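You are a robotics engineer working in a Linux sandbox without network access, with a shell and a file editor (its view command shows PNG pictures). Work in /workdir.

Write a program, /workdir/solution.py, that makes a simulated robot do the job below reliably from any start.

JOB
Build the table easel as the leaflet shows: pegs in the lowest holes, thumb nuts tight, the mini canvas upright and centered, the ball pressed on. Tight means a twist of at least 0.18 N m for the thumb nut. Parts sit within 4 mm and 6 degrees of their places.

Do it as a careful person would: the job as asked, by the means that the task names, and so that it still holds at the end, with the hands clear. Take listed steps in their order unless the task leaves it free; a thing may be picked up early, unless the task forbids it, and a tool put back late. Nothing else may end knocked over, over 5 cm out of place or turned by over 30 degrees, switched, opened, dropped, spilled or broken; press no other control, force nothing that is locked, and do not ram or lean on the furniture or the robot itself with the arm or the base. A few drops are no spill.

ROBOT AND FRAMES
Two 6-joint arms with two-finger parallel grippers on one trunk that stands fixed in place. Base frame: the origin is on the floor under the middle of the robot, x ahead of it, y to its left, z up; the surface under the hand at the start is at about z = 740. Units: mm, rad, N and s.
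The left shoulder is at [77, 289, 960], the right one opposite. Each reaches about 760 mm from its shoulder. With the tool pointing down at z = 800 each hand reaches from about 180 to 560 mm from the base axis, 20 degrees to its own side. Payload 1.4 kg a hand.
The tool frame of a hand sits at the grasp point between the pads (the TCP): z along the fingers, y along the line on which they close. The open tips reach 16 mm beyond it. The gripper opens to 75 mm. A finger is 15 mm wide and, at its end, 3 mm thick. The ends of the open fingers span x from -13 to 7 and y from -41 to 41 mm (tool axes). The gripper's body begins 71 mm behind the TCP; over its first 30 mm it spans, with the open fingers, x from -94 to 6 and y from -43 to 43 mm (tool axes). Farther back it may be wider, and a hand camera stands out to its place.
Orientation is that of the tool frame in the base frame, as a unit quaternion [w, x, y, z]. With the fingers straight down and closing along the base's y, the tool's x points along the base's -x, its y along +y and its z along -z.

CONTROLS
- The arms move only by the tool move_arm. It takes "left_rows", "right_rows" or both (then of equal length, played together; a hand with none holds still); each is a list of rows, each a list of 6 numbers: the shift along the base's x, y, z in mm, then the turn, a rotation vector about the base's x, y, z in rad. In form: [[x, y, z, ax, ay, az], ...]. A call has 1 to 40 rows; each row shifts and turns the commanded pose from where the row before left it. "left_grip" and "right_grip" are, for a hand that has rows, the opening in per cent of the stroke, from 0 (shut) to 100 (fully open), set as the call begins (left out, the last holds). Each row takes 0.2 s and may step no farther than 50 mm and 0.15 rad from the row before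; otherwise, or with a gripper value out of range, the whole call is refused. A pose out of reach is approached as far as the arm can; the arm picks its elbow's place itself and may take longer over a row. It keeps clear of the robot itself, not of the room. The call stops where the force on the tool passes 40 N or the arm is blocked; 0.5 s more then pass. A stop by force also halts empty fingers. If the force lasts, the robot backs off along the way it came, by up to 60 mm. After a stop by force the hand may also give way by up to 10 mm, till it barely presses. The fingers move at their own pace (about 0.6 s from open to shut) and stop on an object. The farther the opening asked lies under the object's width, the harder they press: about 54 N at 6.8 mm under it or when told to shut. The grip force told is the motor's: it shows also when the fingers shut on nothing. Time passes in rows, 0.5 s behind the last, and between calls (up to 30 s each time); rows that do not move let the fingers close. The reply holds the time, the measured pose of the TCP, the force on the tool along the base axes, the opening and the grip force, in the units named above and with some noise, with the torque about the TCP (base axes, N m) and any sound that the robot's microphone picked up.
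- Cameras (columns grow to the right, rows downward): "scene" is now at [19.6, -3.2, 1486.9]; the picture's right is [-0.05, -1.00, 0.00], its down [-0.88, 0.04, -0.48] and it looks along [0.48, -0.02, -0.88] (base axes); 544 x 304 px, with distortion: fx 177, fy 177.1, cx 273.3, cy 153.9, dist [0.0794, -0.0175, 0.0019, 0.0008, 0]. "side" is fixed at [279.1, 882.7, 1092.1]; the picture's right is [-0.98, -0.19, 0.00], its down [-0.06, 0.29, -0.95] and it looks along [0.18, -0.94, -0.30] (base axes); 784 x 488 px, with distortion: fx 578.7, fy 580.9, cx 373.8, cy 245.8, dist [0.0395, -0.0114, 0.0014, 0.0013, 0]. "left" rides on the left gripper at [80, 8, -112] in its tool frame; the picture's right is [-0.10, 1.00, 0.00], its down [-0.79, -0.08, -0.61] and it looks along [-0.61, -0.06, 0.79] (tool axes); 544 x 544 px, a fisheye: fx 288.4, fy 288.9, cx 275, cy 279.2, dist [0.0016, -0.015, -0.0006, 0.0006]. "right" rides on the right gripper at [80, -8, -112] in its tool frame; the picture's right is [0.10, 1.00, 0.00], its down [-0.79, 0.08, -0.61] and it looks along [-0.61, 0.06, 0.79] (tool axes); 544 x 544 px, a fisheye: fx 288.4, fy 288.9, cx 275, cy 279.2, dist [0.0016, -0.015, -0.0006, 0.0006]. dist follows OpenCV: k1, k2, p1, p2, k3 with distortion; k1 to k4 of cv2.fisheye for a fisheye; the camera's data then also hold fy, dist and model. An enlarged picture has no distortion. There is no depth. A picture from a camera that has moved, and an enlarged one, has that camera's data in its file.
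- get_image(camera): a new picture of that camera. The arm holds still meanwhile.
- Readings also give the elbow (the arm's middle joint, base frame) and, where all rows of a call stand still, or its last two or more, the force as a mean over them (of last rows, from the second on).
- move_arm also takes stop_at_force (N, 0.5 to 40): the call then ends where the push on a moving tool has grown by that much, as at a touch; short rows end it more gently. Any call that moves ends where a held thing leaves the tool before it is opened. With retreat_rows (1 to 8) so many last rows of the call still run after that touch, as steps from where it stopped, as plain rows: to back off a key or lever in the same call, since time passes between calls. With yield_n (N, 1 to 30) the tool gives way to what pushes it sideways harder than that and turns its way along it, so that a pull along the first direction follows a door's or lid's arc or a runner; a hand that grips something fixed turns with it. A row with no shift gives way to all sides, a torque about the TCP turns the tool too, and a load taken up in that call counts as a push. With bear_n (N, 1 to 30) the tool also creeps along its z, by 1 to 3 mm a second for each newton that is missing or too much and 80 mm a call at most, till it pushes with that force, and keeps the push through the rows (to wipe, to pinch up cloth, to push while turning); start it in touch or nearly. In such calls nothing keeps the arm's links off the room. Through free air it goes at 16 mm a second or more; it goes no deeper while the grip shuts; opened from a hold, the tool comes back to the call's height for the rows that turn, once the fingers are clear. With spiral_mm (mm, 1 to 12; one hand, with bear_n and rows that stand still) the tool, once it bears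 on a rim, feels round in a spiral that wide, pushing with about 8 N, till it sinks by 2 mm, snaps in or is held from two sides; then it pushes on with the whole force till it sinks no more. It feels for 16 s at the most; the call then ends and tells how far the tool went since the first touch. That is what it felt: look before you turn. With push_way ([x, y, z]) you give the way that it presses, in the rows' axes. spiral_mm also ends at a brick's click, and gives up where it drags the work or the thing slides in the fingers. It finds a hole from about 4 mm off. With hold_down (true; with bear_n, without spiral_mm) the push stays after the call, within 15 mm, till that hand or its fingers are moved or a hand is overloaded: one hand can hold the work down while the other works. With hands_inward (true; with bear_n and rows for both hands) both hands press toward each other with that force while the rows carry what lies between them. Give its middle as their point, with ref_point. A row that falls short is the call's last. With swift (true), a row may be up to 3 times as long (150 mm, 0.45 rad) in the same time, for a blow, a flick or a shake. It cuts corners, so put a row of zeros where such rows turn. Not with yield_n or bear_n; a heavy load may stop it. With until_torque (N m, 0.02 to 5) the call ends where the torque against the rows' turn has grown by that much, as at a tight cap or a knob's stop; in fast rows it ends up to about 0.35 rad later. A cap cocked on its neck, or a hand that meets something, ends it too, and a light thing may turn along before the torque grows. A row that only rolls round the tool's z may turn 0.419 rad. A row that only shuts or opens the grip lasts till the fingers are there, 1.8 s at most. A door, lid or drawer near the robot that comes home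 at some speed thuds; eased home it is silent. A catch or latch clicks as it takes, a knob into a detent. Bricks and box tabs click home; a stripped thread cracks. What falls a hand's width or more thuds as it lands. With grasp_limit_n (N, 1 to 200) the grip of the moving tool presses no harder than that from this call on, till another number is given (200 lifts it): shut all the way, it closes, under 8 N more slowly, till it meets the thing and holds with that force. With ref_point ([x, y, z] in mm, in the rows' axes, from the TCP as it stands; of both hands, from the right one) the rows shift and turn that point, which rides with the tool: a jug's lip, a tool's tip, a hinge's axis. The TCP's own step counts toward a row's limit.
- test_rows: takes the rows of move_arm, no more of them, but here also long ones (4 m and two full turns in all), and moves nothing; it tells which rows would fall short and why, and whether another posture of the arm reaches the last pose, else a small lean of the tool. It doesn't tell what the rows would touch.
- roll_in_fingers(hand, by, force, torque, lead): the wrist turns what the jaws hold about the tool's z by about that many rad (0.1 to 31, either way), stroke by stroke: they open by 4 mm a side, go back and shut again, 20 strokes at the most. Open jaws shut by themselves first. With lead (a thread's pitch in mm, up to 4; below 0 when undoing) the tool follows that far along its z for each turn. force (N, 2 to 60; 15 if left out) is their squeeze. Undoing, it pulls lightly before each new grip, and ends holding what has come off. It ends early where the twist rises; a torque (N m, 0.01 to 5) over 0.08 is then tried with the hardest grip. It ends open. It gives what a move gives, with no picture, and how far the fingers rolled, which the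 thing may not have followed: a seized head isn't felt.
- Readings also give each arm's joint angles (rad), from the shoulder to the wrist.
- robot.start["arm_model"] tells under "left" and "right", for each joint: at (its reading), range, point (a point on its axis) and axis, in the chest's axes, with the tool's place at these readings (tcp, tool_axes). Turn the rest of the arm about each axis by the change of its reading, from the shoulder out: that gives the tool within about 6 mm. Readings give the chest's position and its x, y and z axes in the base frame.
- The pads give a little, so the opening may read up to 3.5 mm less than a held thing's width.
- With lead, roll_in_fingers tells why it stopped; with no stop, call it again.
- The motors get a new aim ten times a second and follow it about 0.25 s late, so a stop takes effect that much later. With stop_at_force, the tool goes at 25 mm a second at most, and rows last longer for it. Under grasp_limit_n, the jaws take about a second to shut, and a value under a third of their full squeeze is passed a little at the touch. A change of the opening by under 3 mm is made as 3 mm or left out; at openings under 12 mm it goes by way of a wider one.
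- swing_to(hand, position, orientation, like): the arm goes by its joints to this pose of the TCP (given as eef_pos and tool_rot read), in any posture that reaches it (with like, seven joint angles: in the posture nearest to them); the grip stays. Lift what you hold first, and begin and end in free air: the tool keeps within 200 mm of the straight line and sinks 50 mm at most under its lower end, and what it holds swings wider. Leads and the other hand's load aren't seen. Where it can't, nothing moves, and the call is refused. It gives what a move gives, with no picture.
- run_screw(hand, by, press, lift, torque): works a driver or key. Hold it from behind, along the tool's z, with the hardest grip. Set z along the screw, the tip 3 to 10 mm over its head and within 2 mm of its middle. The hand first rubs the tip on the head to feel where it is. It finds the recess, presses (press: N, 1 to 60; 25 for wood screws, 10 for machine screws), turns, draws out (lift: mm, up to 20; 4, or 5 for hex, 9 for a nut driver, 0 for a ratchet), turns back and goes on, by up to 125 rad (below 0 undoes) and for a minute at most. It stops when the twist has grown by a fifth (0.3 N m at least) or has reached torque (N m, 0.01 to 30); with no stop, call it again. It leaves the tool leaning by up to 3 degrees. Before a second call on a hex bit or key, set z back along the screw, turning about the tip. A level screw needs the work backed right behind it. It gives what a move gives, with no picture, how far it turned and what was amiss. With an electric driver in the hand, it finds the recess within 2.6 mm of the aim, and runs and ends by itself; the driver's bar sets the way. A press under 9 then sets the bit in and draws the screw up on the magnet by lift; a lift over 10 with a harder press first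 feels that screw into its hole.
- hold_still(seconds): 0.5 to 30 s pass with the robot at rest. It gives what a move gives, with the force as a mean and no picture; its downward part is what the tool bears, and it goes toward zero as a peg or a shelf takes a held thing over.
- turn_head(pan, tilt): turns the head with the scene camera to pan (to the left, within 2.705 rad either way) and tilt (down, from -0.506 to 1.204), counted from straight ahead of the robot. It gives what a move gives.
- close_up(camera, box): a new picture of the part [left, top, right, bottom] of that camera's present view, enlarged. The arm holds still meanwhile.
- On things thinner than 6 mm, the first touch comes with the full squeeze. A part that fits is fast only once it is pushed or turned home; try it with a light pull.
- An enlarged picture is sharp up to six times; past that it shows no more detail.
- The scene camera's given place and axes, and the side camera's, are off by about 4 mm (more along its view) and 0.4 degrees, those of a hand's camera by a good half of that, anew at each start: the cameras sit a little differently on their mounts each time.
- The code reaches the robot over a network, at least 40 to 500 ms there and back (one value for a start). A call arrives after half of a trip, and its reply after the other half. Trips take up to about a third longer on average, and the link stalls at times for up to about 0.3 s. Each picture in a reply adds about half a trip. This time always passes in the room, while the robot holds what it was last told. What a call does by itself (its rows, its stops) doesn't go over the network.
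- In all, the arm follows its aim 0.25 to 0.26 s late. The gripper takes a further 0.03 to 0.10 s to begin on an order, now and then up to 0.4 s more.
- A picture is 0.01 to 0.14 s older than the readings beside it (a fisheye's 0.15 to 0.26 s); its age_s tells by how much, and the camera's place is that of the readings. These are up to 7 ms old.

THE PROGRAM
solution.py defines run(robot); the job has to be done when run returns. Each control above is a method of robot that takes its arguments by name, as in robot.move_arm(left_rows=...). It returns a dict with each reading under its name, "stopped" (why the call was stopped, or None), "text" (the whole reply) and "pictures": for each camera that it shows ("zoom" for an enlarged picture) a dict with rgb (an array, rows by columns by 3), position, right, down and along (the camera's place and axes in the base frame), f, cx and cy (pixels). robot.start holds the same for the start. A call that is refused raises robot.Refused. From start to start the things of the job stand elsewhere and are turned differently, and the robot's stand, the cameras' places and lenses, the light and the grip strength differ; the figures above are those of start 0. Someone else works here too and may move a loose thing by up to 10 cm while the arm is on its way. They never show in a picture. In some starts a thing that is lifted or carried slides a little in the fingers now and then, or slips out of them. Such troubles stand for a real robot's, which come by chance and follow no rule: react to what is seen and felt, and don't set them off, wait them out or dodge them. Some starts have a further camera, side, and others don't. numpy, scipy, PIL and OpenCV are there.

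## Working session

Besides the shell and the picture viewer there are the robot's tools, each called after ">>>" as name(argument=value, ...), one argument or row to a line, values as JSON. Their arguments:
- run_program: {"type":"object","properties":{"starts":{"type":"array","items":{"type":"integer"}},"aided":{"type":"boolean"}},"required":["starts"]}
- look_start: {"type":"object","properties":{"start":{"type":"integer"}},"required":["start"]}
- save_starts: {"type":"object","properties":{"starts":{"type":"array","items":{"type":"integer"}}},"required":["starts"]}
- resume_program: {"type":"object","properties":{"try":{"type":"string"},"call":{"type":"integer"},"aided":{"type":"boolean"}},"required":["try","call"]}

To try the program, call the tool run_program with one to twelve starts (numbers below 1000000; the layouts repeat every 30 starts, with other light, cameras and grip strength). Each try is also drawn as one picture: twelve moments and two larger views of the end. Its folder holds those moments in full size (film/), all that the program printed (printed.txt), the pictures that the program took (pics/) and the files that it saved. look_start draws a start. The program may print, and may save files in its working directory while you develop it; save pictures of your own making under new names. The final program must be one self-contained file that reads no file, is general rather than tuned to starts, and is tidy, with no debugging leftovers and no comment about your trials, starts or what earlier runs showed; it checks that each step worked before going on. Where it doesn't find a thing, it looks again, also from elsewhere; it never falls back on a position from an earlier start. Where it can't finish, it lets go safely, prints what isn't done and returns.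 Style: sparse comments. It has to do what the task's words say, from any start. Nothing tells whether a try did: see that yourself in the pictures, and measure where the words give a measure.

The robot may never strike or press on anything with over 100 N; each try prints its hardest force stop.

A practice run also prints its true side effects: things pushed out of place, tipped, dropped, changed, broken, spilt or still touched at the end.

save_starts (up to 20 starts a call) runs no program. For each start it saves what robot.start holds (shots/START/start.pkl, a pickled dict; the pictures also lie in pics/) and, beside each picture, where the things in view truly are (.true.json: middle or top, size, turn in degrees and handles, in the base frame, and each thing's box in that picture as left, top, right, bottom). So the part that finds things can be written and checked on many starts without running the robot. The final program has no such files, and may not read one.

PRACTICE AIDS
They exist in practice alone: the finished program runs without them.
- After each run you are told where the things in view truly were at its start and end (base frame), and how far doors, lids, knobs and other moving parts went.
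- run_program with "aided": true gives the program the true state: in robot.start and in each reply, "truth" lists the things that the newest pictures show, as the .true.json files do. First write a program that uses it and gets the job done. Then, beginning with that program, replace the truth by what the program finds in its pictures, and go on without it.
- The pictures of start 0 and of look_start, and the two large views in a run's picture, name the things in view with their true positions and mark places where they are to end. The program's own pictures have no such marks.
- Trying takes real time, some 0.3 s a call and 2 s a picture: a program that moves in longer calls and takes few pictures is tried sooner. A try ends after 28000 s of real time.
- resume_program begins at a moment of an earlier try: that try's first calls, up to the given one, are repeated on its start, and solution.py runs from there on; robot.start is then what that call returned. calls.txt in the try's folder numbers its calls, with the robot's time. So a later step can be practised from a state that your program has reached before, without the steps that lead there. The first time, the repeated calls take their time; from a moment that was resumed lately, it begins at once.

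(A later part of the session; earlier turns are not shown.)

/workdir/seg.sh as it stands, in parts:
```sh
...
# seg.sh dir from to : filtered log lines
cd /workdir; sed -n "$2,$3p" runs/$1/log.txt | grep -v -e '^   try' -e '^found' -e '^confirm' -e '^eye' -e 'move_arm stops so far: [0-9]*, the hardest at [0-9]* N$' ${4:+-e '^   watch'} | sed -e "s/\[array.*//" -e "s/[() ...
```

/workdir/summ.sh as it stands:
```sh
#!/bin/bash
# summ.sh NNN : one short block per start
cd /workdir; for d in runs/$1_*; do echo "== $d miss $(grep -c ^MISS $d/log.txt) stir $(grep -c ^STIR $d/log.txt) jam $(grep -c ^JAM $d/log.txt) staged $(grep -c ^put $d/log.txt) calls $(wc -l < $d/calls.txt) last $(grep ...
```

>>> run_program(
  starts=[118,162,163,164,165,166,167,168,169,170],
  aided=true,
)

```text
start 118: the program ran to its end; ended at 2016 s after 899 calls; force stops 0; side effects: none; picture: runs/067_start118/film.png
truly, at the start (base frame, mm): easel base middle [566.0, 212.0, 764.0], turned -102.0 degrees; easel upright middle [464.0, 543.0, 748.0], turned 2.0 degrees; ledge peg middle [671.0, -166.0, 747.0], turned 45.0 degrees; easel upright middle [512.0, 504.0, 748.0], turned -4.0 degrees; ledge peg middle [697.0, -34.0, 747.0], turned 85.0 degrees; canvas ledge middle [530.0, 37.0, 750.0], turned 0.0 degrees; cross rail middle [368.0, 70.0, 748.0], turned 91.0 degrees; easel mast middle [394.0, 456.0, 746.0], turned -11.0 degrees; mini canvas middle [696.0, 527.0, 821.0], turned -73.0 degrees; canvas clamp middle [475.0, -86.0, 753.0], turned -96.0 degrees; thumb nut middle [614.0, -69.0, 747.0], turned 144.0 degrees; thumb nut middle [503.0, -158.0, 747.0], turned -39.0 degrees; mast ball middle [384.0, 291.0, 751.0], turned 166.0 degrees; peg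 holder middle [410.0, -150.0, 755.0], turned -90.0 degrees; wine charm box middle [430.0, -590.0, 753.0], turned -82.0 degrees; varnish jar middle [430.0, -690.0, 760.0], turned -90.0 degrees
truly, at the end (base frame, mm): easel base middle [415.0, 77.0, 764.0], turned 88.0 degrees; easel upright middle [428.0, 141.0, 848.0], turned 87.0 degrees; ledge peg middle [435.0, 11.0, 803.0], turned 93.0 degrees; easel upright middle [423.0, 11.0, 848.0], turned 88.0 degrees; ledge peg middle [440.0, 141.0, 803.0], turned 92.0 degrees; canvas ledge middle [444.0, 76.0, 821.0], turned 88.0 degrees; cross rail middle [412.0, 76.0, 916.0], turned 88.0 degrees; easel mast middle [417.0, 76.0, 887.0], turned 88.0 degrees; mini canvas middle [440.0, 75.0, 898.0], turned 88.0 degrees; canvas clamp middle [413.0, 75.0, 976.0], turned 88.0 degrees; thumb nut middle [413.0, 142.0, 931.0], turned 112.0 degrees; thumb nut middle [408.0, 12.0, 930.0], turned -2.0 degrees; mast ball middle [393.0, 76.0, 1014.0], turned 98.0 degrees; wine charm box middle [430.0, -590.0, 753.0], turned -82.0 degrees; varnish jar middle [430.0, -690.0, 760.0], turned -90.0 degrees; brush box middle [540.0, -630.0, 751.0], turned -92.0 degrees

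start 162: the program ran to its end; ended at 903 s after 452 calls; force stops 0; side effects: none; picture: runs/067_start162/film.png
truly, at the start (base frame, mm): easel base middle [377.0, 220.0, 764.0], turned 46.0 degrees; easel upright middle [402.0, 545.0, 748.0], turned 0.0 degrees; ledge peg middle [547.0, -42.0, 747.0], turned -144.0 degrees; easel upright middle [335.0, 497.0, 748.0], turned -10.0 degrees; ledge peg middle [556.0, 23.0, 747.0], turned 123.0 degrees; canvas ledge middle [332.0, 21.0, 750.0], turned -8.0 degrees; cross rail middle [363.0, -65.0, 748.0], turned 3.0 degrees; easel mast middle [244.0, 558.0, 746.0], turned 5.0 degrees; mini canvas middle [591.0, 535.0, 821.0], turned -82.0 degrees; canvas clamp middle [427.0, -247.0, 753.0], turned -10.0 degrees; thumb nut middle [404.0, -172.0, 747.0], turned 134.0 degrees; thumb nut middle [276.0, -236.0, 747.0], turned 165.0 degrees; mast ball middle [564.0, 209.0, 751.0], turned 98.0 degrees; peg holder middle [260.0, -150.0, 755.0], turned -90.0 degrees
truly, at the end (base frame, mm): easel base middle [354.0, 21.0, 764.0], turned 166.0 degrees; easel upright middle [420.0, 16.0, 848.0], turned -14.0 degrees; ledge peg middle [422.0, 27.0, 803.0], turned 166.0 degrees; easel upright middle [294.0, 48.0, 848.0], turned -14.0 degrees; ledge peg middle [297.0, 59.0, 803.0], turned 166.0 degrees; canvas ledge middle [361.0, 50.0, 821.0], turned 166.0 degrees; cross rail middle [453.0, -188.0, 773.0], turned 48.0 degrees; easel mast middle [244.0, 558.0, 746.0], turned 5.0 degrees; mini canvas middle [591.0, 535.0, 821.0], turned -82.0 degrees; canvas clamp middle [427.0, -248.0, 753.0], turned -10.0 degrees; thumb nut middle [404.0, -172.0, 747.0], turned 134.0 degrees; thumb nut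 middle [276.0, -236.0, 747.0], turned 165.0 degrees; mast ball middle [564.0, 209.0, 751.0], turned 98.0 degrees; wine charm box middle [280.0, -590.0, 753.0], turned -82.0 degrees; varnish jar middle [280.0, -690.0, 760.0], turned -90.0 degrees; brush box middle [390.0, -630.0, 751.0], turned -92.0 degrees

start 163: the program ran to its end; ended at 1725 s after 765 calls; force stops 0; side effects: none; picture: runs/067_start163/film.png
truly, at the start (base frame, mm): easel base middle [476.0, 112.0, 764.0], turned -170.0 degrees; easel upright middle [533.0, 412.0, 748.0], turned 17.0 degrees; ledge peg middle [685.0, -170.0, 747.0], turned -130.0 degrees; easel upright middle [467.0, 340.0, 748.0], turned -4.0 degrees; ledge peg middle [508.0, -366.0, 747.0], turned 38.0 degrees; canvas ledge middle [401.0, -102.0, 750.0], turned 170.0 degrees; cross rail middle [415.0, -211.0, 748.0], turned -4.0 degrees; easel mast middle [320.0, 405.0, 746.0], turned -1.0 degrees; mini canvas middle [709.0, 358.0, 821.0], turned -102.0 degrees; canvas clamp middle [464.0, -453.0, 753.0], turned 108.0 degrees; thumb nut middle [707.0, -331.0, 747.0], turned -30.0 degrees; thumb nut middle [587.0, -151.0, 747.0], turned -22.0 degrees; mast ball middle [460.0, -290.0, 751.0], turned -18.0 degrees; peg holder middle [360.0, -300.0, 755.0], turned -90.0 degrees
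truly, at the end (base frame, mm): easel base middle [404.0, -51.0, 764.0], turned 164.0 degrees; easel upright middle [470.0, -58.0, 848.0], turned -17.0 degrees; ledge peg middle [348.0, -12.0, 803.0], turned 161.0 degrees; easel upright middle [345.0, -23.0, 848.0], turned -17.0 degrees; ledge peg middle [473.0, -46.0, 803.0], turned 159.0 degrees; canvas ledge middle [412.0, -22.0, 821.0], turned 164.0 degrees; cross rail middle [405.0, -53.0, 916.0], turned -16.0 degrees; easel mast middle [405.0, -48.0, 887.0], turned -16.0 degrees; mini canvas middle [411.0, -26.0, 898.0], turned 164.0 degrees; canvas clamp middle [405.0, -51.0, 976.0], turned 164.0 degrees; thumb nut middle [341.0, -37.0, 931.0], turned -58.0 degrees; thumb nut middle [466.0, -72.0, 931.0], turned 55.0 degrees; mast ball middle [399.0, -71.0, 1015.0], turned -26.0 degrees; peg holder middle [360.0, -300.0, 755.0], turned -90.0 degrees; wine charm box middle [380.0, -740.0, 753.0], turned -82.0 degrees

start 164: the program ran to its end; ended at 1632 s after 801 calls; force stops 0; side effects: none; picture: runs/067_start164/film.png
truly, at the start (base frame, mm): easel base middle [485.0, 133.0, 764.0], turned -7.0 degrees; easel upright middle [360.0, 394.0, 748.0], turned -13.0 degrees; ledge peg middle [353.0, -443.0, 747.0], turned 66.0 degrees; easel upright middle [413.0, 347.0, 748.0], turned 1.0 degrees; ledge peg middle [377.0, -371.0, 747.0], turned -136.0 degrees; canvas ledge middle [496.0, -55.0, 750.0], turned -176.0 degrees; cross rail middle [337.0, -167.0, 748.0], turned -21.0 degrees; easel mast middle [282.0, 288.0, 746.0], turned 9.0 degrees; mini canvas middle [550.0, 408.0, 821.0], turned -115.0 degrees; canvas clamp middle [478.0, -299.0, 753.0], turned 30.0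 degrees; thumb nut middle [554.0, -356.0, 747.0], turned 65.0 degrees; thumb nut middle [387.0, -301.0, 747.0], turned 143.0 degrees; mast ball middle [517.0, -177.0, 751.0], turned -44.0 degrees; peg holder middle [310.0, -300.0, 755.0], turned -90.0 degrees
truly, at the end (base frame, mm): easel base middle [363.0, -3.0, 764.0], turned 165.0 degrees; easel upright middle [303.0, 24.0, 848.0], turned -17.0 degrees; ledge peg middle [432.0, 2.0, 803.0], turned 157.0 degrees; easel upright middle [429.0, -9.0, 848.0], turned -16.0 degrees; ledge peg middle [306.0, 36.0, 803.0], turned 168.0 degrees; canvas ledge middle [372.0, 25.0, 821.0], turned 165.0 degrees; cross rail middle [363.0, -5.0, 916.0], turned -15.0 degrees; easel mast middle [365.0, -1.0, 887.0], turned -15.0 degrees; mini canvas middle [370.0, 21.0, 898.0], turned 165.0 degrees; canvas clamp middle [364.0, -5.0, 976.0], turned 165.0 degrees; thumb nut middle [300.0, 10.0, 931.0], turned -113.0 degrees; thumb nut middle [425.0, -24.0, 931.0], turned 135.0 degrees; mast ball middle [359.0, -24.0, 1014.0], turned -53.0 degrees; peg holder middle [310.0, -300.0, 755.0], turned -90.0 degrees; wine charm box middle [330.0, -740.0, 753.0], turned -82.0 degrees; canvas holder middle [551.0, 408.0, 755.0], turned -115.0 degrees

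start 165: the program ran to its end; ended at 1827 s after 767 calls; force stops 0; side effects: none; picture: runs/067_start165/film.png
truly, at the start (base frame, mm): easel base middle [370.0, 235.0, 764.0], turned -169.0 degrees; easel upright middle [374.0, 481.0, 748.0], turned -4.0 degrees; ledge peg middle [528.0, 34.0, 747.0], turned 144.0 degrees; easel upright middle [454.0, 516.0, 748.0], turned 14.0 degrees; ledge peg middle [544.0, -110.0, 747.0], turned -32.0 degrees; canvas ledge middle [379.0, 32.0, 750.0], turned 11.0 degrees; cross rail middle [559.0, -227.0, 748.0], turned -113.0 degrees; easel mast middle [286.0, 540.0, 746.0], turned -13.0 degrees; mini canvas middle [577.0, 428.0, 821.0], turned -109.0 degrees; canvas clamp middle [582.0, 138.0, 753.0], turned 82.0 degrees; thumb nut middle [359.0, -73.0, 747.0], turned -97.0 degrees; thumb nut middle [242.0, -177.0, 747.0], turned 7.0 degrees; mast ball middle [325.0, -234.0, 751.0], turned 103.0 degrees; wine charm box middle [330.0, -590.0, 753.0], turned -82.0 degrees; peg holder middle [310.0, -150.0, 755.0], turned -90.0 degrees; brush box middle [440.0, -630.0, 751.0], turned -92.0 degrees
truly, at the end (base frame, mm): easel base middle [359.0, 50.0, 764.0], turned 164.0 degrees; easel upright middle [299.0, 79.0, 848.0], turned -17.0 degrees; ledge peg middle [428.0, 54.0, 803.0], turned 162.0 degrees; easel upright middle [425.0, 43.0, 848.0], turned -16.0 degrees; ledge peg middle [302.0, 90.0, 803.0], turned 168.0 degrees; canvas ledge middle [367.0, 79.0, 821.0], turned 164.0 degrees; cross rail middle [359.0, 49.0, 916.0], turned 164.0 degrees; easel mast middle [360.0, 54.0, 887.0], turned -16.0 degrees; mini canvas middle [366.0, 75.0, 898.0], turned 164.0 degrees; canvas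 clamp middle [359.0, 51.0, 976.0], turned 164.0 degrees; thumb nut middle [295.0, 65.0, 931.0], turned -127.0 degrees; thumb nut middle [421.0, 29.0, 931.0], turned -140.0 degrees; mast ball middle [353.0, 31.0, 1015.0], turned 105.0 degrees; wine charm box middle [330.0, -590.0, 753.0], turned -82.0 degrees; varnish jar middle [330.0, -690.0, 760.0], turned -90.0 degrees; brush box middle [440.0, -630.0, 751.0], turned -92.0 degrees

start 166: the program ran to its end; ended at 1860 s after 837 calls; force stops 0; side effects: none; picture: runs/067_start166/film.png
truly, at the start (base frame, mm): easel base middle [504.0, 202.0, 764.0], turned -98.0 degrees; easel upright middle [376.0, 467.0, 748.0], turned -5.0 degrees; ledge peg middle [681.0, -245.0, 747.0], turned -162.0 degrees; easel upright middle [457.0, 422.0, 748.0], turned 8.0 degrees; ledge peg middle [368.0, -107.0, 747.0], turned -74.0 degrees; canvas ledge middle [452.0, 26.0, 750.0], turned -4.0 degrees; cross rail middle [518.0, -75.0, 748.0], turned 23.0 degrees; easel mast middle [317.0, 487.0, 746.0], turned 2.0 degrees; mini canvas middle [685.0, 443.0, 821.0], turned -89.0 degrees; canvas clamp middle [664.0, -65.0, 753.0], turned -167.0 degrees; thumb nut middle [422.0, -313.0, 747.0], turned -100.0 degrees; thumb nut middle [645.0, 136.0, 747.0], turned 107.0 degrees; mast ball middle [449.0, -218.0, 751.0], turned -66.0 degrees; wine charm box middle [380.0, -640.0, 753.0], turned -82.0 degrees; peg holder middle [360.0, -200.0, 755.0], turned -90.0 degrees; varnish jar middle [380.0, -740.0, 760.0], turned -90.0 degrees
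truly, at the end (base frame, mm): easel base middle [411.0, 20.0, 764.0], turned 165.0 degrees; easel upright middle [351.0, 47.0, 848.0], turned -17.0 degrees; ledge peg middle [354.0, 59.0, 803.0], turned -12.0 degrees; easel upright middle [476.0, 14.0, 848.0], turned -16.0 degrees; ledge peg middle [480.0, 26.0, 803.0], turned 159.0 degrees; canvas ledge middle [419.0, 49.0, 821.0], turned 165.0 degrees; cross rail middle [411.0, 18.0, 916.0], turned -15.0 degrees; easel mast middle [412.0, 23.0, 887.0], turned -15.0 degrees; mini canvas middle [418.0, 45.0, 898.0], turned 165.0 degrees; canvas clamp middle [411.0, 19.0, 976.0], turned 165.0 degrees; thumb nut middle [472.0, 0.0, 931.0], turned -131.0 degrees; thumb nut middle [347.0, 33.0, 931.0], turned 11.0 degrees; mast ball middle [406.0, 0.0, 1015.0], turned -48.0 degrees; wine charm box middle [380.0, -640.0, 753.0], turned -82.0 degrees; varnish jar middle [380.0, -740.0, 760.0], turned -90.0 degrees; peg holder middle [360.0, -200.0, 755.0], turned -90.0 degrees

start 167: the program ran to its end; ended at 1804 s after 838 calls; force stops 0; side effects: none; picture: runs/067_start167/film.png
truly, at the start (base frame, mm): easel base middle [442.0, 79.0, 764.0], turned 174.0 degrees; easel upright middle [370.0, 305.0, 748.0], turned 3.0 degrees; ledge peg middle [334.0, -237.0, 747.0], turned 32.0 degrees; easel upright middle [489.0, 337.0, 748.0], turned -6.0 degrees; ledge peg middle [265.0, -238.0, 747.0], turned -79.0 degrees; canvas ledge middle [424.0, -141.0, 750.0], turned 3.0 degrees; cross rail middle [504.0, -233.0, 748.0], turned -5.0 degrees; easel mast middle [280.0, 235.0, 746.0], turned -7.0 degrees; mini canvas middle [597.0, 306.0, 821.0], turned -87.0 degrees; canvas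 clamp middle [526.0, -423.0, 753.0], turned -173.0 degrees; thumb nut middle [591.0, -104.0, 747.0], turned -102.0 degrees; thumb nut middle [417.0, -54.0, 747.0], turned 104.0 degrees; mast ball middle [289.0, -33.0, 751.0], turned -128.0 degrees; peg holder middle [310.0, -350.0, 755.0], turned -90.0 degrees; wine charm box middle [330.0, -790.0, 753.0], turned -82.0 degrees; canvas holder middle [598.0, 306.0, 755.0], turned -87.0 degrees
truly, at the end (base frame, mm): easel base middle [342.0, 10.0, 764.0], turned 175.0 degrees; easel upright middle [408.0, 16.0, 848.0], turned -6.0 degrees; ledge peg middle [409.0, 30.0, 803.0], turned 170.0 degrees; easel upright middle [278.0, 27.0, 848.0], turned -6.0 degrees; ledge peg middle [279.0, 39.0, 803.0], turned 169.0 degrees; canvas ledge middle [345.0, 40.0, 821.0], turned 175.0 degrees; cross rail middle [343.0, 8.0, 916.0], turned -5.0 degrees; easel mast middle [342.0, 13.0, 887.0], turned -5.0 degrees; mini canvas middle [345.0, 36.0, 898.0], turned 175.0 degrees; canvas clamp middle [343.0, 9.0, 976.0], turned 175.0 degrees; thumb nut middle [277.0, 12.0, 931.0], turned -123.0 degrees; thumb nut middle [407.0, 2.0, 931.0], turned -133.0 degrees; mast ball middle [341.0, -11.0, 1014.0], turned -93.0 degrees; peg holder middle [310.0, -350.0, 755.0], turned -90.0 degrees; wine charm box middle [330.0, -790.0, 753.0], turned -82.0 degrees

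start 168: the program ran to its end; ended at 1833 s after 808 calls; force stops 0; side effects: none; picture: runs/067_start168/film.png
truly, at the start (base frame, mm): easel base middle [452.0, 204.0, 764.0], turned 26.0 degrees; easel upright middle [323.0, 496.0, 748.0], turned 6.0 degrees; ledge peg middle [538.0, -127.0, 747.0], turned 5.0 degrees; easel upright middle [427.0, 489.0, 748.0], turned -6.0 degrees; ledge peg middle [247.0, 133.0, 747.0], turned 156.0 degrees; canvas ledge middle [372.0, -12.0, 750.0], turned 1.0 degrees; cross rail middle [363.0, -102.0, 748.0], turned 16.0 degrees; easel mast middle [233.0, 516.0, 746.0], turned -14.0 degrees; mini canvas middle [586.0, 461.0, 821.0], turned -82.0 degrees; canvas clamp middle [341.0, -278.0, 753.0], turned -67.0 degrees; thumb nut middle [243.0, 53.0, 747.0], turned -99.0 degrees; thumb nut middle [490.0, -217.0, 747.0], turned -91.0 degrees; mast ball middle [326.0, -175.0, 751.0], turned 82.0 degrees; peg holder middle [260.0, -200.0, 755.0], turned -90.0 degrees; canvas holder middle [587.0, 462.0, 755.0], turned -82.0 degrees; leaflet middle [701.0, 29.0, 873.0], turned -91.0 degrees
truly, at the end (base frame, mm): easel base middle [369.0, -3.0, 764.0], turned 73.0 degrees; easel upright middle [360.0, -68.0, 848.0], turned 72.0 degrees; ledge peg middle [410.0, 53.0, 803.0], turned 73.0 degrees; easel upright middle [399.0, 56.0, 848.0], turned 72.0 degrees; ledge peg middle [372.0, -72.0, 803.0], turned 69.0 degrees; canvas ledge middle [398.0, -11.0, 821.0], turned 73.0 degrees; cross rail middle [367.0, -2.0, 916.0], turned 73.0 degrees; easel mast middle [372.0, -3.0, 887.0], turned 73.0 degrees; mini canvas middle [393.0, -11.0, 898.0], turned 73.0 degrees; canvas clamp middle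 [369.0, -2.0, 976.0], turned 73.0 degrees; thumb nut middle [346.0, -64.0, 931.0], turned 103.0 degrees; thumb nut middle [385.0, 61.0, 931.0], turned 13.0 degrees; mast ball middle [349.0, 4.0, 1015.0], turned 143.0 degrees; wine charm box middle [280.0, -640.0, 753.0], turned -82.0 degrees; brush box middle [390.0, -680.0, 751.0], turned -92.0 degrees; varnish jar middle [280.0, -740.0, 760.0], turned -90.0 degrees

start 169: the program ran to its end; ended at 2004 s after 810 calls; force stops 0; side effects: none; picture: runs/067_start169/film.png
truly, at the start (base frame, mm): easel base middle [454.0, 150.0, 764.0], turned -3.0 degrees; easel upright middle [367.0, 386.0, 748.0], turned 5.0 degrees; ledge peg middle [310.0, 7.0, 747.0], turned -16.0 degrees; easel upright middle [412.0, 395.0, 748.0], turned -2.0 degrees; ledge peg middle [414.0, -367.0, 747.0], turned -104.0 degrees; canvas ledge middle [516.0, -19.0, 750.0], turned 7.0 degrees; cross rail middle [389.0, -139.0, 748.0], turned -3.0 degrees; easel mast middle [296.0, 443.0, 746.0], turned -3.0 degrees; mini canvas middle [534.0, 419.0, 821.0], turned -121.0 degrees; canvas clamp middle [420.0, -301.0, 753.0], turned 165.0 degrees; thumb nut middle [338.0, -47.0, 747.0], turned 156.0 degrees; thumb nut middle [506.0, -241.0, 747.0], turned -18.0 degrees; mast ball middle [278.0, -60.0, 751.0], turned -42.0 degrees; peg holder middle [310.0, -250.0, 755.0], turned -90.0 degrees; canvas holder middle [534.0, 418.0, 755.0], turned -121.0 degrees
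truly, at the end (base frame, mm): easel base middle [333.0, 144.0, 764.0], turned -180.0 degrees; easel upright middle [398.0, 155.0, 848.0], turned -2.0 degrees; ledge peg middle [398.0, 167.0, 803.0], turned -177.0 degrees; easel upright middle [268.0, 155.0, 848.0], turned -2.0 degrees; ledge peg middle [268.0, 168.0, 803.0], turned -173.0 degrees; canvas ledge middle [333.0, 174.0, 821.0], turned -180.0 degrees; cross rail middle [333.0, 142.0, 916.0], turned 0.0 degrees; easel mast middle [333.0, 147.0, 887.0], turned 0.0 degrees; mini canvas middle [334.0, 170.0, 898.0], turned 180.0 degrees; canvas clamp middle [334.0, 143.0, 976.0], turned -180.0 degrees; thumb nut middle [398.0, 140.0, 931.0], turned 55.0 degrees; thumb nut middle [268.0, 140.0, 931.0], turned -37.0 degrees; mast ball middle [334.0, 122.0, 1014.0], turned 79.0 degrees; wine charm box middle [330.0, -690.0, 753.0], turned -82.0 degrees; peg holder middle [310.0, -250.0, 755.0], turned -90.0 degrees; canvas holder middle [534.0, 418.0, 755.0], turned -122.0 degrees

start 170: the program ran to its end; ended at 1753 s after 835 calls; force stops 0; side effects: none; picture: runs/067_start170/film.png
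truly, at the start (base frame, mm): easel base middle [565.0, 109.0, 764.0], turned -76.0 degrees; easel upright middle [408.0, 313.0, 748.0], turned -1.0 degrees; ledge peg middle [455.0, -225.0, 747.0], turned 79.0 degrees; easel upright middle [488.0, 368.0, 748.0], turned 20.0 degrees; ledge peg middle [508.0, -229.0, 747.0], turned 25.0 degrees; canvas ledge middle [481.0, -94.0, 750.0], turned -18.0 degrees; cross rail middle [404.0, 90.0, 748.0], turned 97.0 degrees; easel mast middle [338.0, 328.0, 746.0], turned -10.0 degrees; mini canvas middle [609.0, 380.0, 821.0], turned -99.0 degrees; canvas clamp middle [630.0, -221.0, 753.0], turned -86.0 degrees; thumb nut middle [517.0, -356.0, 747.0], turned 51.0 degrees; thumb nut middle [325.0, -69.0, 747.0], turned 45.0 degrees; mast ball middle [661.0, -99.0, 751.0], turned 21.0 degrees; peg holder middle [360.0, -250.0, 755.0], turned -90.0 degrees; wine charm box middle [380.0, -690.0, 753.0], turned -82.0 degrees; varnish jar middle [380.0, -790.0, 760.0], turned -90.0 degrees
truly, at the end (base frame, mm): easel base middle [390.0, -75.0, 764.0], turned -180.0 degrees; easel upright middle [325.0, -64.0, 848.0], turned -2.0 degrees; ledge peg middle [326.0, -52.0, 803.0], turned 175.0 degrees; easel upright middle [455.0, -64.0, 848.0], turned -2.0 degrees; ledge peg middle [455.0, -51.0, 803.0], turned -7.0 degrees; canvas ledge middle [390.0, -45.0, 821.0], turned -180.0 degrees; cross rail middle [391.0, -77.0, 916.0], turned -180.0 degrees; easel mast middle [391.0, -72.0, 887.0], turned 0.0 degrees; mini canvas middle [390.0, -49.0, 898.0], turned 180.0 degrees; canvas clamp middle [391.0, -75.0, 976.0], turned -180.0 degrees; thumb nut middle [455.0, -79.0, 931.0], turned 95.0 degrees; thumb nut middle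 [325.0, -79.0, 931.0], turned 11.0 degrees; mast ball middle [391.0, -95.0, 1015.0], turned -61.0 degrees; peg holder middle [360.0, -250.0, 755.0], turned -90.0 degrees; wine charm box middle [380.0, -690.0, 753.0], turned -82.0 degrees; varnish jar middle [380.0, -790.0, 760.0], turned -90.0 degrees
```

```bash
cd /workdir; ./summ.sh 067 6; grep -n "" runs/067_start162/log.txt | sed -n '/SAVED 5 /,$p' | grep -v -e shown -e "confirm" -e "stand " | sed 's/\[array.*//' | cut -c1-170 | head -70
```

```text
== runs/067_start118 miss 2 stir 6 jam 3 staged 6 calls 899 last 15 ball 1412 188
572:TROUBLE the mast lies the other way round 
827:DONE 1412 188
VERDICT upright[-1,1,0] upright[-1,1,0] peg[0,-1,0] peg[0,-1,0] ledge[0,1,-1] rail[-1,2,1] nut[0,2,0] nut[0,1,1] mast[-1,3,0] canvas[-1,4,-1] clamp[-2,4,-1] ball[-2,4,-2]
== runs/067_start162 miss 0 stir 0 jam 0 staged 4 calls 452 last 4 ledge 517 71
345:   # 338 move_arm stopped in row 8 (right hand): the held thing left the tool; the commanded pose is now t
346:TROUBLE the right arm was stopped: stopped in row 8 (right hand): the held thing left the tool; the comman
365:TROUBLE the rail isn't where it was 
379:TROUBLE the rail isn't where it was 
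393:TROUBLE the rail isn't where it was 
407:TROUBLE the rail isn't where it was 
VERDICT upright[0,0,0] upright[0,0,0] peg[0,-1,0] peg[-1,-1,0] ledge[0,0,-1] rail[-147,201,-109] nut[-30,201,-150] nut[-160,201,-150] mast[237,-458,-224] canvas[-106,-506,-169] clamp[-136,281,-179] ball[-158,-201,-305]
== runs/067_start163 miss 0 stir 0 jam 0 staged 3 calls 765 last 15 ball 1184 153
95:TROUBLE the left hand's camera doesn't find the parts where the head saw them 
808:DONE 1184 153
VERDICT upright[0,0,0] upright[-1,1,0] peg[0,-2,0] peg[0,0,0] ledge[0,0,-1] rail[-2,1,1] nut[0,0,1] nut[-1,1,1] mast[0,2,0] canvas[0,3,-1] clamp[-1,2,-2] ball[-1,3,-1]
== runs/067_start164 miss 0 stir 0 jam 4 staged 3 calls 801 last 15 ball 1236 170
372:RESEAT rail right 0.0 False
753:DONE 1236 170
VERDICT upright[0,0,0] upright[0,1,0] peg[0,-1,0] peg[0,-1,0] ledge[-1,1,-1] rail[-1,1,1] nut[0,1,1] nut[-1,1,1] mast[-1,2,0] canvas[-1,4,-1] clamp[-1,4,-1] ball[-2,4,-2]
== runs/067_start165 miss 1 stir 1 jam 0 staged 5 calls 767 last 15 ball 1241 158
724:DONE 1241 158
VERDICT upright[0,0,0] upright[1,0,0] peg[0,-1,0] peg[1,-1,0] ledge[0,0,-1] rail[0,1,1] nut[0,0,1] nut[1,0,1] mast[0,1,0] canvas[0,3,-1] clamp[0,1,-2] ball[1,2,-1]
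== runs/067_start166 miss 4 stir 4 jam 1 staged 3 calls 837 last 15 ball 1318 160
139:   # 65 move_arm heard: thud, thud stopped in row 31 (right hand): the held thing left the tool; the comma
140:TROUBLE the right arm was stopped: stopped in row 31 (right hand): the held thing left the tool; the comma
807:DONE 1318 160
VERDICT upright[1,1,0] upright[0,1,0] peg[0,-2,0] peg[0,-1,0] ledge[0,0,-1] rail[-1,1,1] nut[1,0,1] nut[0,1,1] mast[0,2,0] canvas[0,3,-1] clamp[0,3,-1] ball[0,3,-1]
== runs/067_start167 miss 0 stir 0 jam 7 staged 7 calls 838 last 15 ball 1279 161
266:RESEAT peg left 1.968492448135218 False
782:DONE 1279 161
VERDICT upright[0,0,0] upright[0,0,0] peg[0,-4,-1] peg[0,-2,0] ledge[0,0,-1] rail[-1,1,1] nut[0,-1,1] nut[0,1,1] mast[0,2,0] canvas[-1,3,-1] clamp[-1,3,-1] ball[-1,3,-2]
== runs/067_start168 miss 0 stir 2 jam 8 staged 4 calls 808 last 15 ball 1309 172
752:DONE 1309 172
VERDICT upright[0,1,0] upright[0,0,0] peg[0,-1,0] peg[1,-1,0] ledge[1,0,-1] rail[0,2,1] nut[0,1,1] nut[1,0,1] mast[1,2,0] canvas[-1,3,-1] clamp[1,2,-1] ball[1,3,-1]
== runs/067_start169 miss 1 stir 4 jam 2 staged 3 calls 810 last 15 ball 1328 160
180:TROUBLE the upright isn't where it was 
778:DONE 1328 160
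VERDICT upright[0,1,0] upright[0,1,0] peg[0,-1,0] peg[0,-2,-1] ledge[0,0,-1] rail[0,2,1] nut[0,1,1] nut[0,1,1] mast[0,2,0] canvas[-1,3,-1] clamp[-1,3,-1] ball[-1,4,-2]
== runs/067_start170 miss 1 stir 0 jam 3 staged 6 calls 835 last 15 ball 1212 155
163:TROUBLE the fingers missed the base 
253:TROUBLE the peg isn't where it was 
782:DONE 1212 155
VERDICT upright[0,1,0] upright[0,1,0] peg[0,-2,-1] peg[-1,-1,0] ledge[0,0,-1] rail[-1,2,1] nut[0,1,1] nut[0,1,1] mast[-1,2,0] canvas[0,3,-1] clamp[-1,2,-1] ball[-1,2,-1]
336:SAVED 5 call 329
337:CLOCK 4 ledge 517 71 [0,0,0] [0,0,0] [0,-1,0] [-1,-1,0] [0,0,-1]
338:DIRECT rail right 0.5 [[-1.0, 0.0, 0.0, 0.0], [0.0, 1.0, 0.0, 0.0], [0.0, 0.0, -1.0, 18.0]]
339:look rail 0.98 [1.51] [ 1.15 -1.17  0.    0.    0.   -0.17] [ 0.07  0.07  0.28 -0.01  0.13 -0.01]
340:look rail 0.98 [1.5] [-0.27  0.6   0.    0.    0.    0.06] [-0.09 -0.2  -0.56  0.01  0.06 -0.  ]
341:at grip [-0.63 -0.6   1.7  -0.27  0.03 -0.29] None [-0.14  0.34  1.16]
342:shut 28.0 29 [-0.27  0.01  1.74]
343:hold rail 0.97 [ 0.68 -0.14 -1.   -0.02 -0.08  0.15] 28.0
344:line up [0.]
345:   # 338 move_arm stopped in row 8 (right hand): the held thing left the tool; the commanded pose is now the measured one
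346:TROUBLE the right arm was stopped: stopped in row 8 (right hand): the held thing left the tool; the commanded pose is now the measured one 
347:SAVED t338 call 338
356:   try rail 0 0.45 [ 475.3  -203.29] 64 0.53
357:   try rail 1 0.54 [ 478.53 -207.92] 64 1.22
358:   try rail 1 0.54 [ 464.11 -200.98] -116 1.35
359:   merit rail 1.623266394636278
360:found rail [ 472.49 -201.89  754.5 ]
361:DIRECT rail left 1000.0 [[-0.71, 0.0, 0.71, -60.66], [0.71, -0.0, 0.71, -5.66], [0.0, 1.0, 0.0, 8.0]]
362:STAGED False ('right', np.float64(1.32), array([305.92, 310.48, 754.5 ]))
363:look rail 0.32 [0.59] [-1.13  0.    0.23 -0.   -1.58  0.  ] [ 0.68 -0.01  0.55  0.    0.15 -0.  ]
365:TROUBLE the rail isn't where it was 
366:SAVED t350 call 350
375:DIRECT rail left 1000.0 [[-0.71, 0.0, 0.71, -60.66], [0.71, -0.0, 0.71, -5.66], [0.0, 1.0, 0.0, 8.0]]
376:STAGED False ('right', np.float64(1.93), array([368.89, 247.29, 754.5 ]))
377:look rail 0.38 [0.62] [-1.28  0.    0.98  0.   -1.21  0.  ] [ 0.51  0.02  0.36  0.01  0.02 -0.  ]
379:TROUBLE the rail isn't where it was 
380:SAVED t361 call 361
389:DIRECT rail left 1000.0 [[-0.71, 0.0, 0.71, -60.66], [0.71, -0.0, 0.71, -5.66], [0.0, 1.0, 0.0, 8.0]]
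390:STAGED False ('right', np.float64(7.91), array([443.61, 254.58, 754.5 ]))
391:look rail 0.32 [0.39] [ 1.94 -0.   -1.92 -0.    0.99 -0.  ] [-0.11 -0.05  0.07 -0.   -0.05 -0.  ]
393:TROUBLE the rail isn't where it was 
394:SAVED t371 call 371
403:DIRECT rail left 1000.0 [[-0.71, 0.0, 0.71, -60.66], [0.71, -0.0, 0.71, -5.66], [0.0, 1.0, 0.0, 8.0]]
404:STAGED False ('right', np.float64(6.28), array([260.29, 295.4 , 754.5 ]))
405:look rail 0.38 [0.63] [-2.59 -0.   -2.74 -0.    3.36 -0.  ] [ 0.11 -0.14  0.05 -0.02 -0.01  0.  ]
407:TROUBLE the rail isn't where it was 
408:SAVED t380 call 380
418:DIRECT rail left 1000.0 [[-0.71, 0.0, 0.71, -60.66], [0.71, -0.0, 0.71, -5.66], [0.0, 1.0, 0.0, 8.0]]
419:STAGED False ('right', np.float64(9.95), array([410.8 , 276.29, 754.5 ]))
420:look rail 0.43 [0.69] [ 3.57  0.    0.71  0.   -0.47  0.  ] [-0.29 -0.09 -0.03  0.01  0.01 -0.01]
422:TROUBLE the rail isn't where it was 
423:SAVED t390 call 390
433:DIRECT rail left 1000.0 [[-0.71, 0.0, 0.71, -60.66], [0.71, -0.0, 0.71, -5.66], [0.0, 1.0, 0.0, 8.0]]
434:STAGED False ('right', np.float64(8.12), array([270.53, 294.43, 754.5 ]))
435:look rail 0.28 [0.45] [-1.82 -0.   -3.26 -0.    2.   -0.  ] [-0.04 -0.08 -0.15 -0.04 -0.02  0.01]
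437:TROUBLE the rail isn't where it was 
438:SAVED t399 call 399
447:DIRECT rail left 1000.0 [[-0.71, 0.0, 0.71, -60.66], [0.71, -0.0, 0.71, -5.66], [0.0, 1.0, 0.0, 8.0]]
448:STAGED False ('right', np.float64(9.13), array([342.8 , 270.93, 754.5 ]))
449:look rail 0.32 [0.57] [ 1.03 -0.   -6.18 -0.    3.24 -0.  ] [-0.05 -0.3   0.03 -0.01  0.01 -0.02]
451:TROUBLE the rail isn't where it was 
452:SAVED t409 call 409
461:DIRECT rail left 1000.0 [[-0.71, 0.0, 0.71, -60.66], [0.71, -0.0, 0.71, -5.66], [0.0, 1.0, 0.0, 8.0]]
462:STAGED False ('right', np.float64(9.46), array([330.28, 291.02, 754.5 ]))
463:look rail 0.31 [0.46] [-1.58  0.    2.91  0.   -2.62  0.  ] [ 0.84 -0.14  0.59  0.02  0.08  0.02]
465:TROUBLE the rail isn't where it was 
466:SAVED t418 call 418
476:DIRECT rail left 1000.0 [[-0.71, 0.0, 0.71, -60.66], [0.71, -0.0, 0.71, -5.66], [0.0, 1.0, 0.0, 8.0]]
477:STAGED False ('right', np.float64(7.49), array([267.9 , 283.64, 754.5 ]))
478:look rail 0.3 [0.52] [ 0.27  0.    2.81  0.   -0.58  0.  ] [-0.23  0.12 -0.23 -0.   -0.02  0.01]
480:TROUBLE the rail isn't where it was 
481:SAVED t427 call 427
491:DIRECT rail left 1000.0 [[-0.71, 0.0, 0.71, -60.66], [0.71, -0.0, 0.71, -5.66], [0.0, 1.0, 0.0, 8.0]]
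492:STAGED False ('left', np.float64(10.65), array([422.53, 431.88, 754.5 ]))
493:look rail 0.46 [0.55] [ 0.94 -0.   -4.83 -0.    3.32 -0.  ] [ 0.59 -0.18  0.53  0.03  0.01 -0.05]
495:TROUBLE the rail isn't where it was 
496:SAVED t437 call 437
506:DIRECT rail left 1000.0 [[-0.71, 0.0, 0.71, -60.66], [0.71, -0.0, 0.71, -5.66], [0.0, 1.0, 0.0, 8.0]]
507:STAGED False ('left', np.float64(10.84), array([381.92, 455.98, 754.5 ]))
508:look rail 0.52 [0.68] [ 9.   -0.   -5.27 -0.    5.42 -0.  ] [ 0.47  0.28 -0.24  0.06 -0.   -0.1 ]
```

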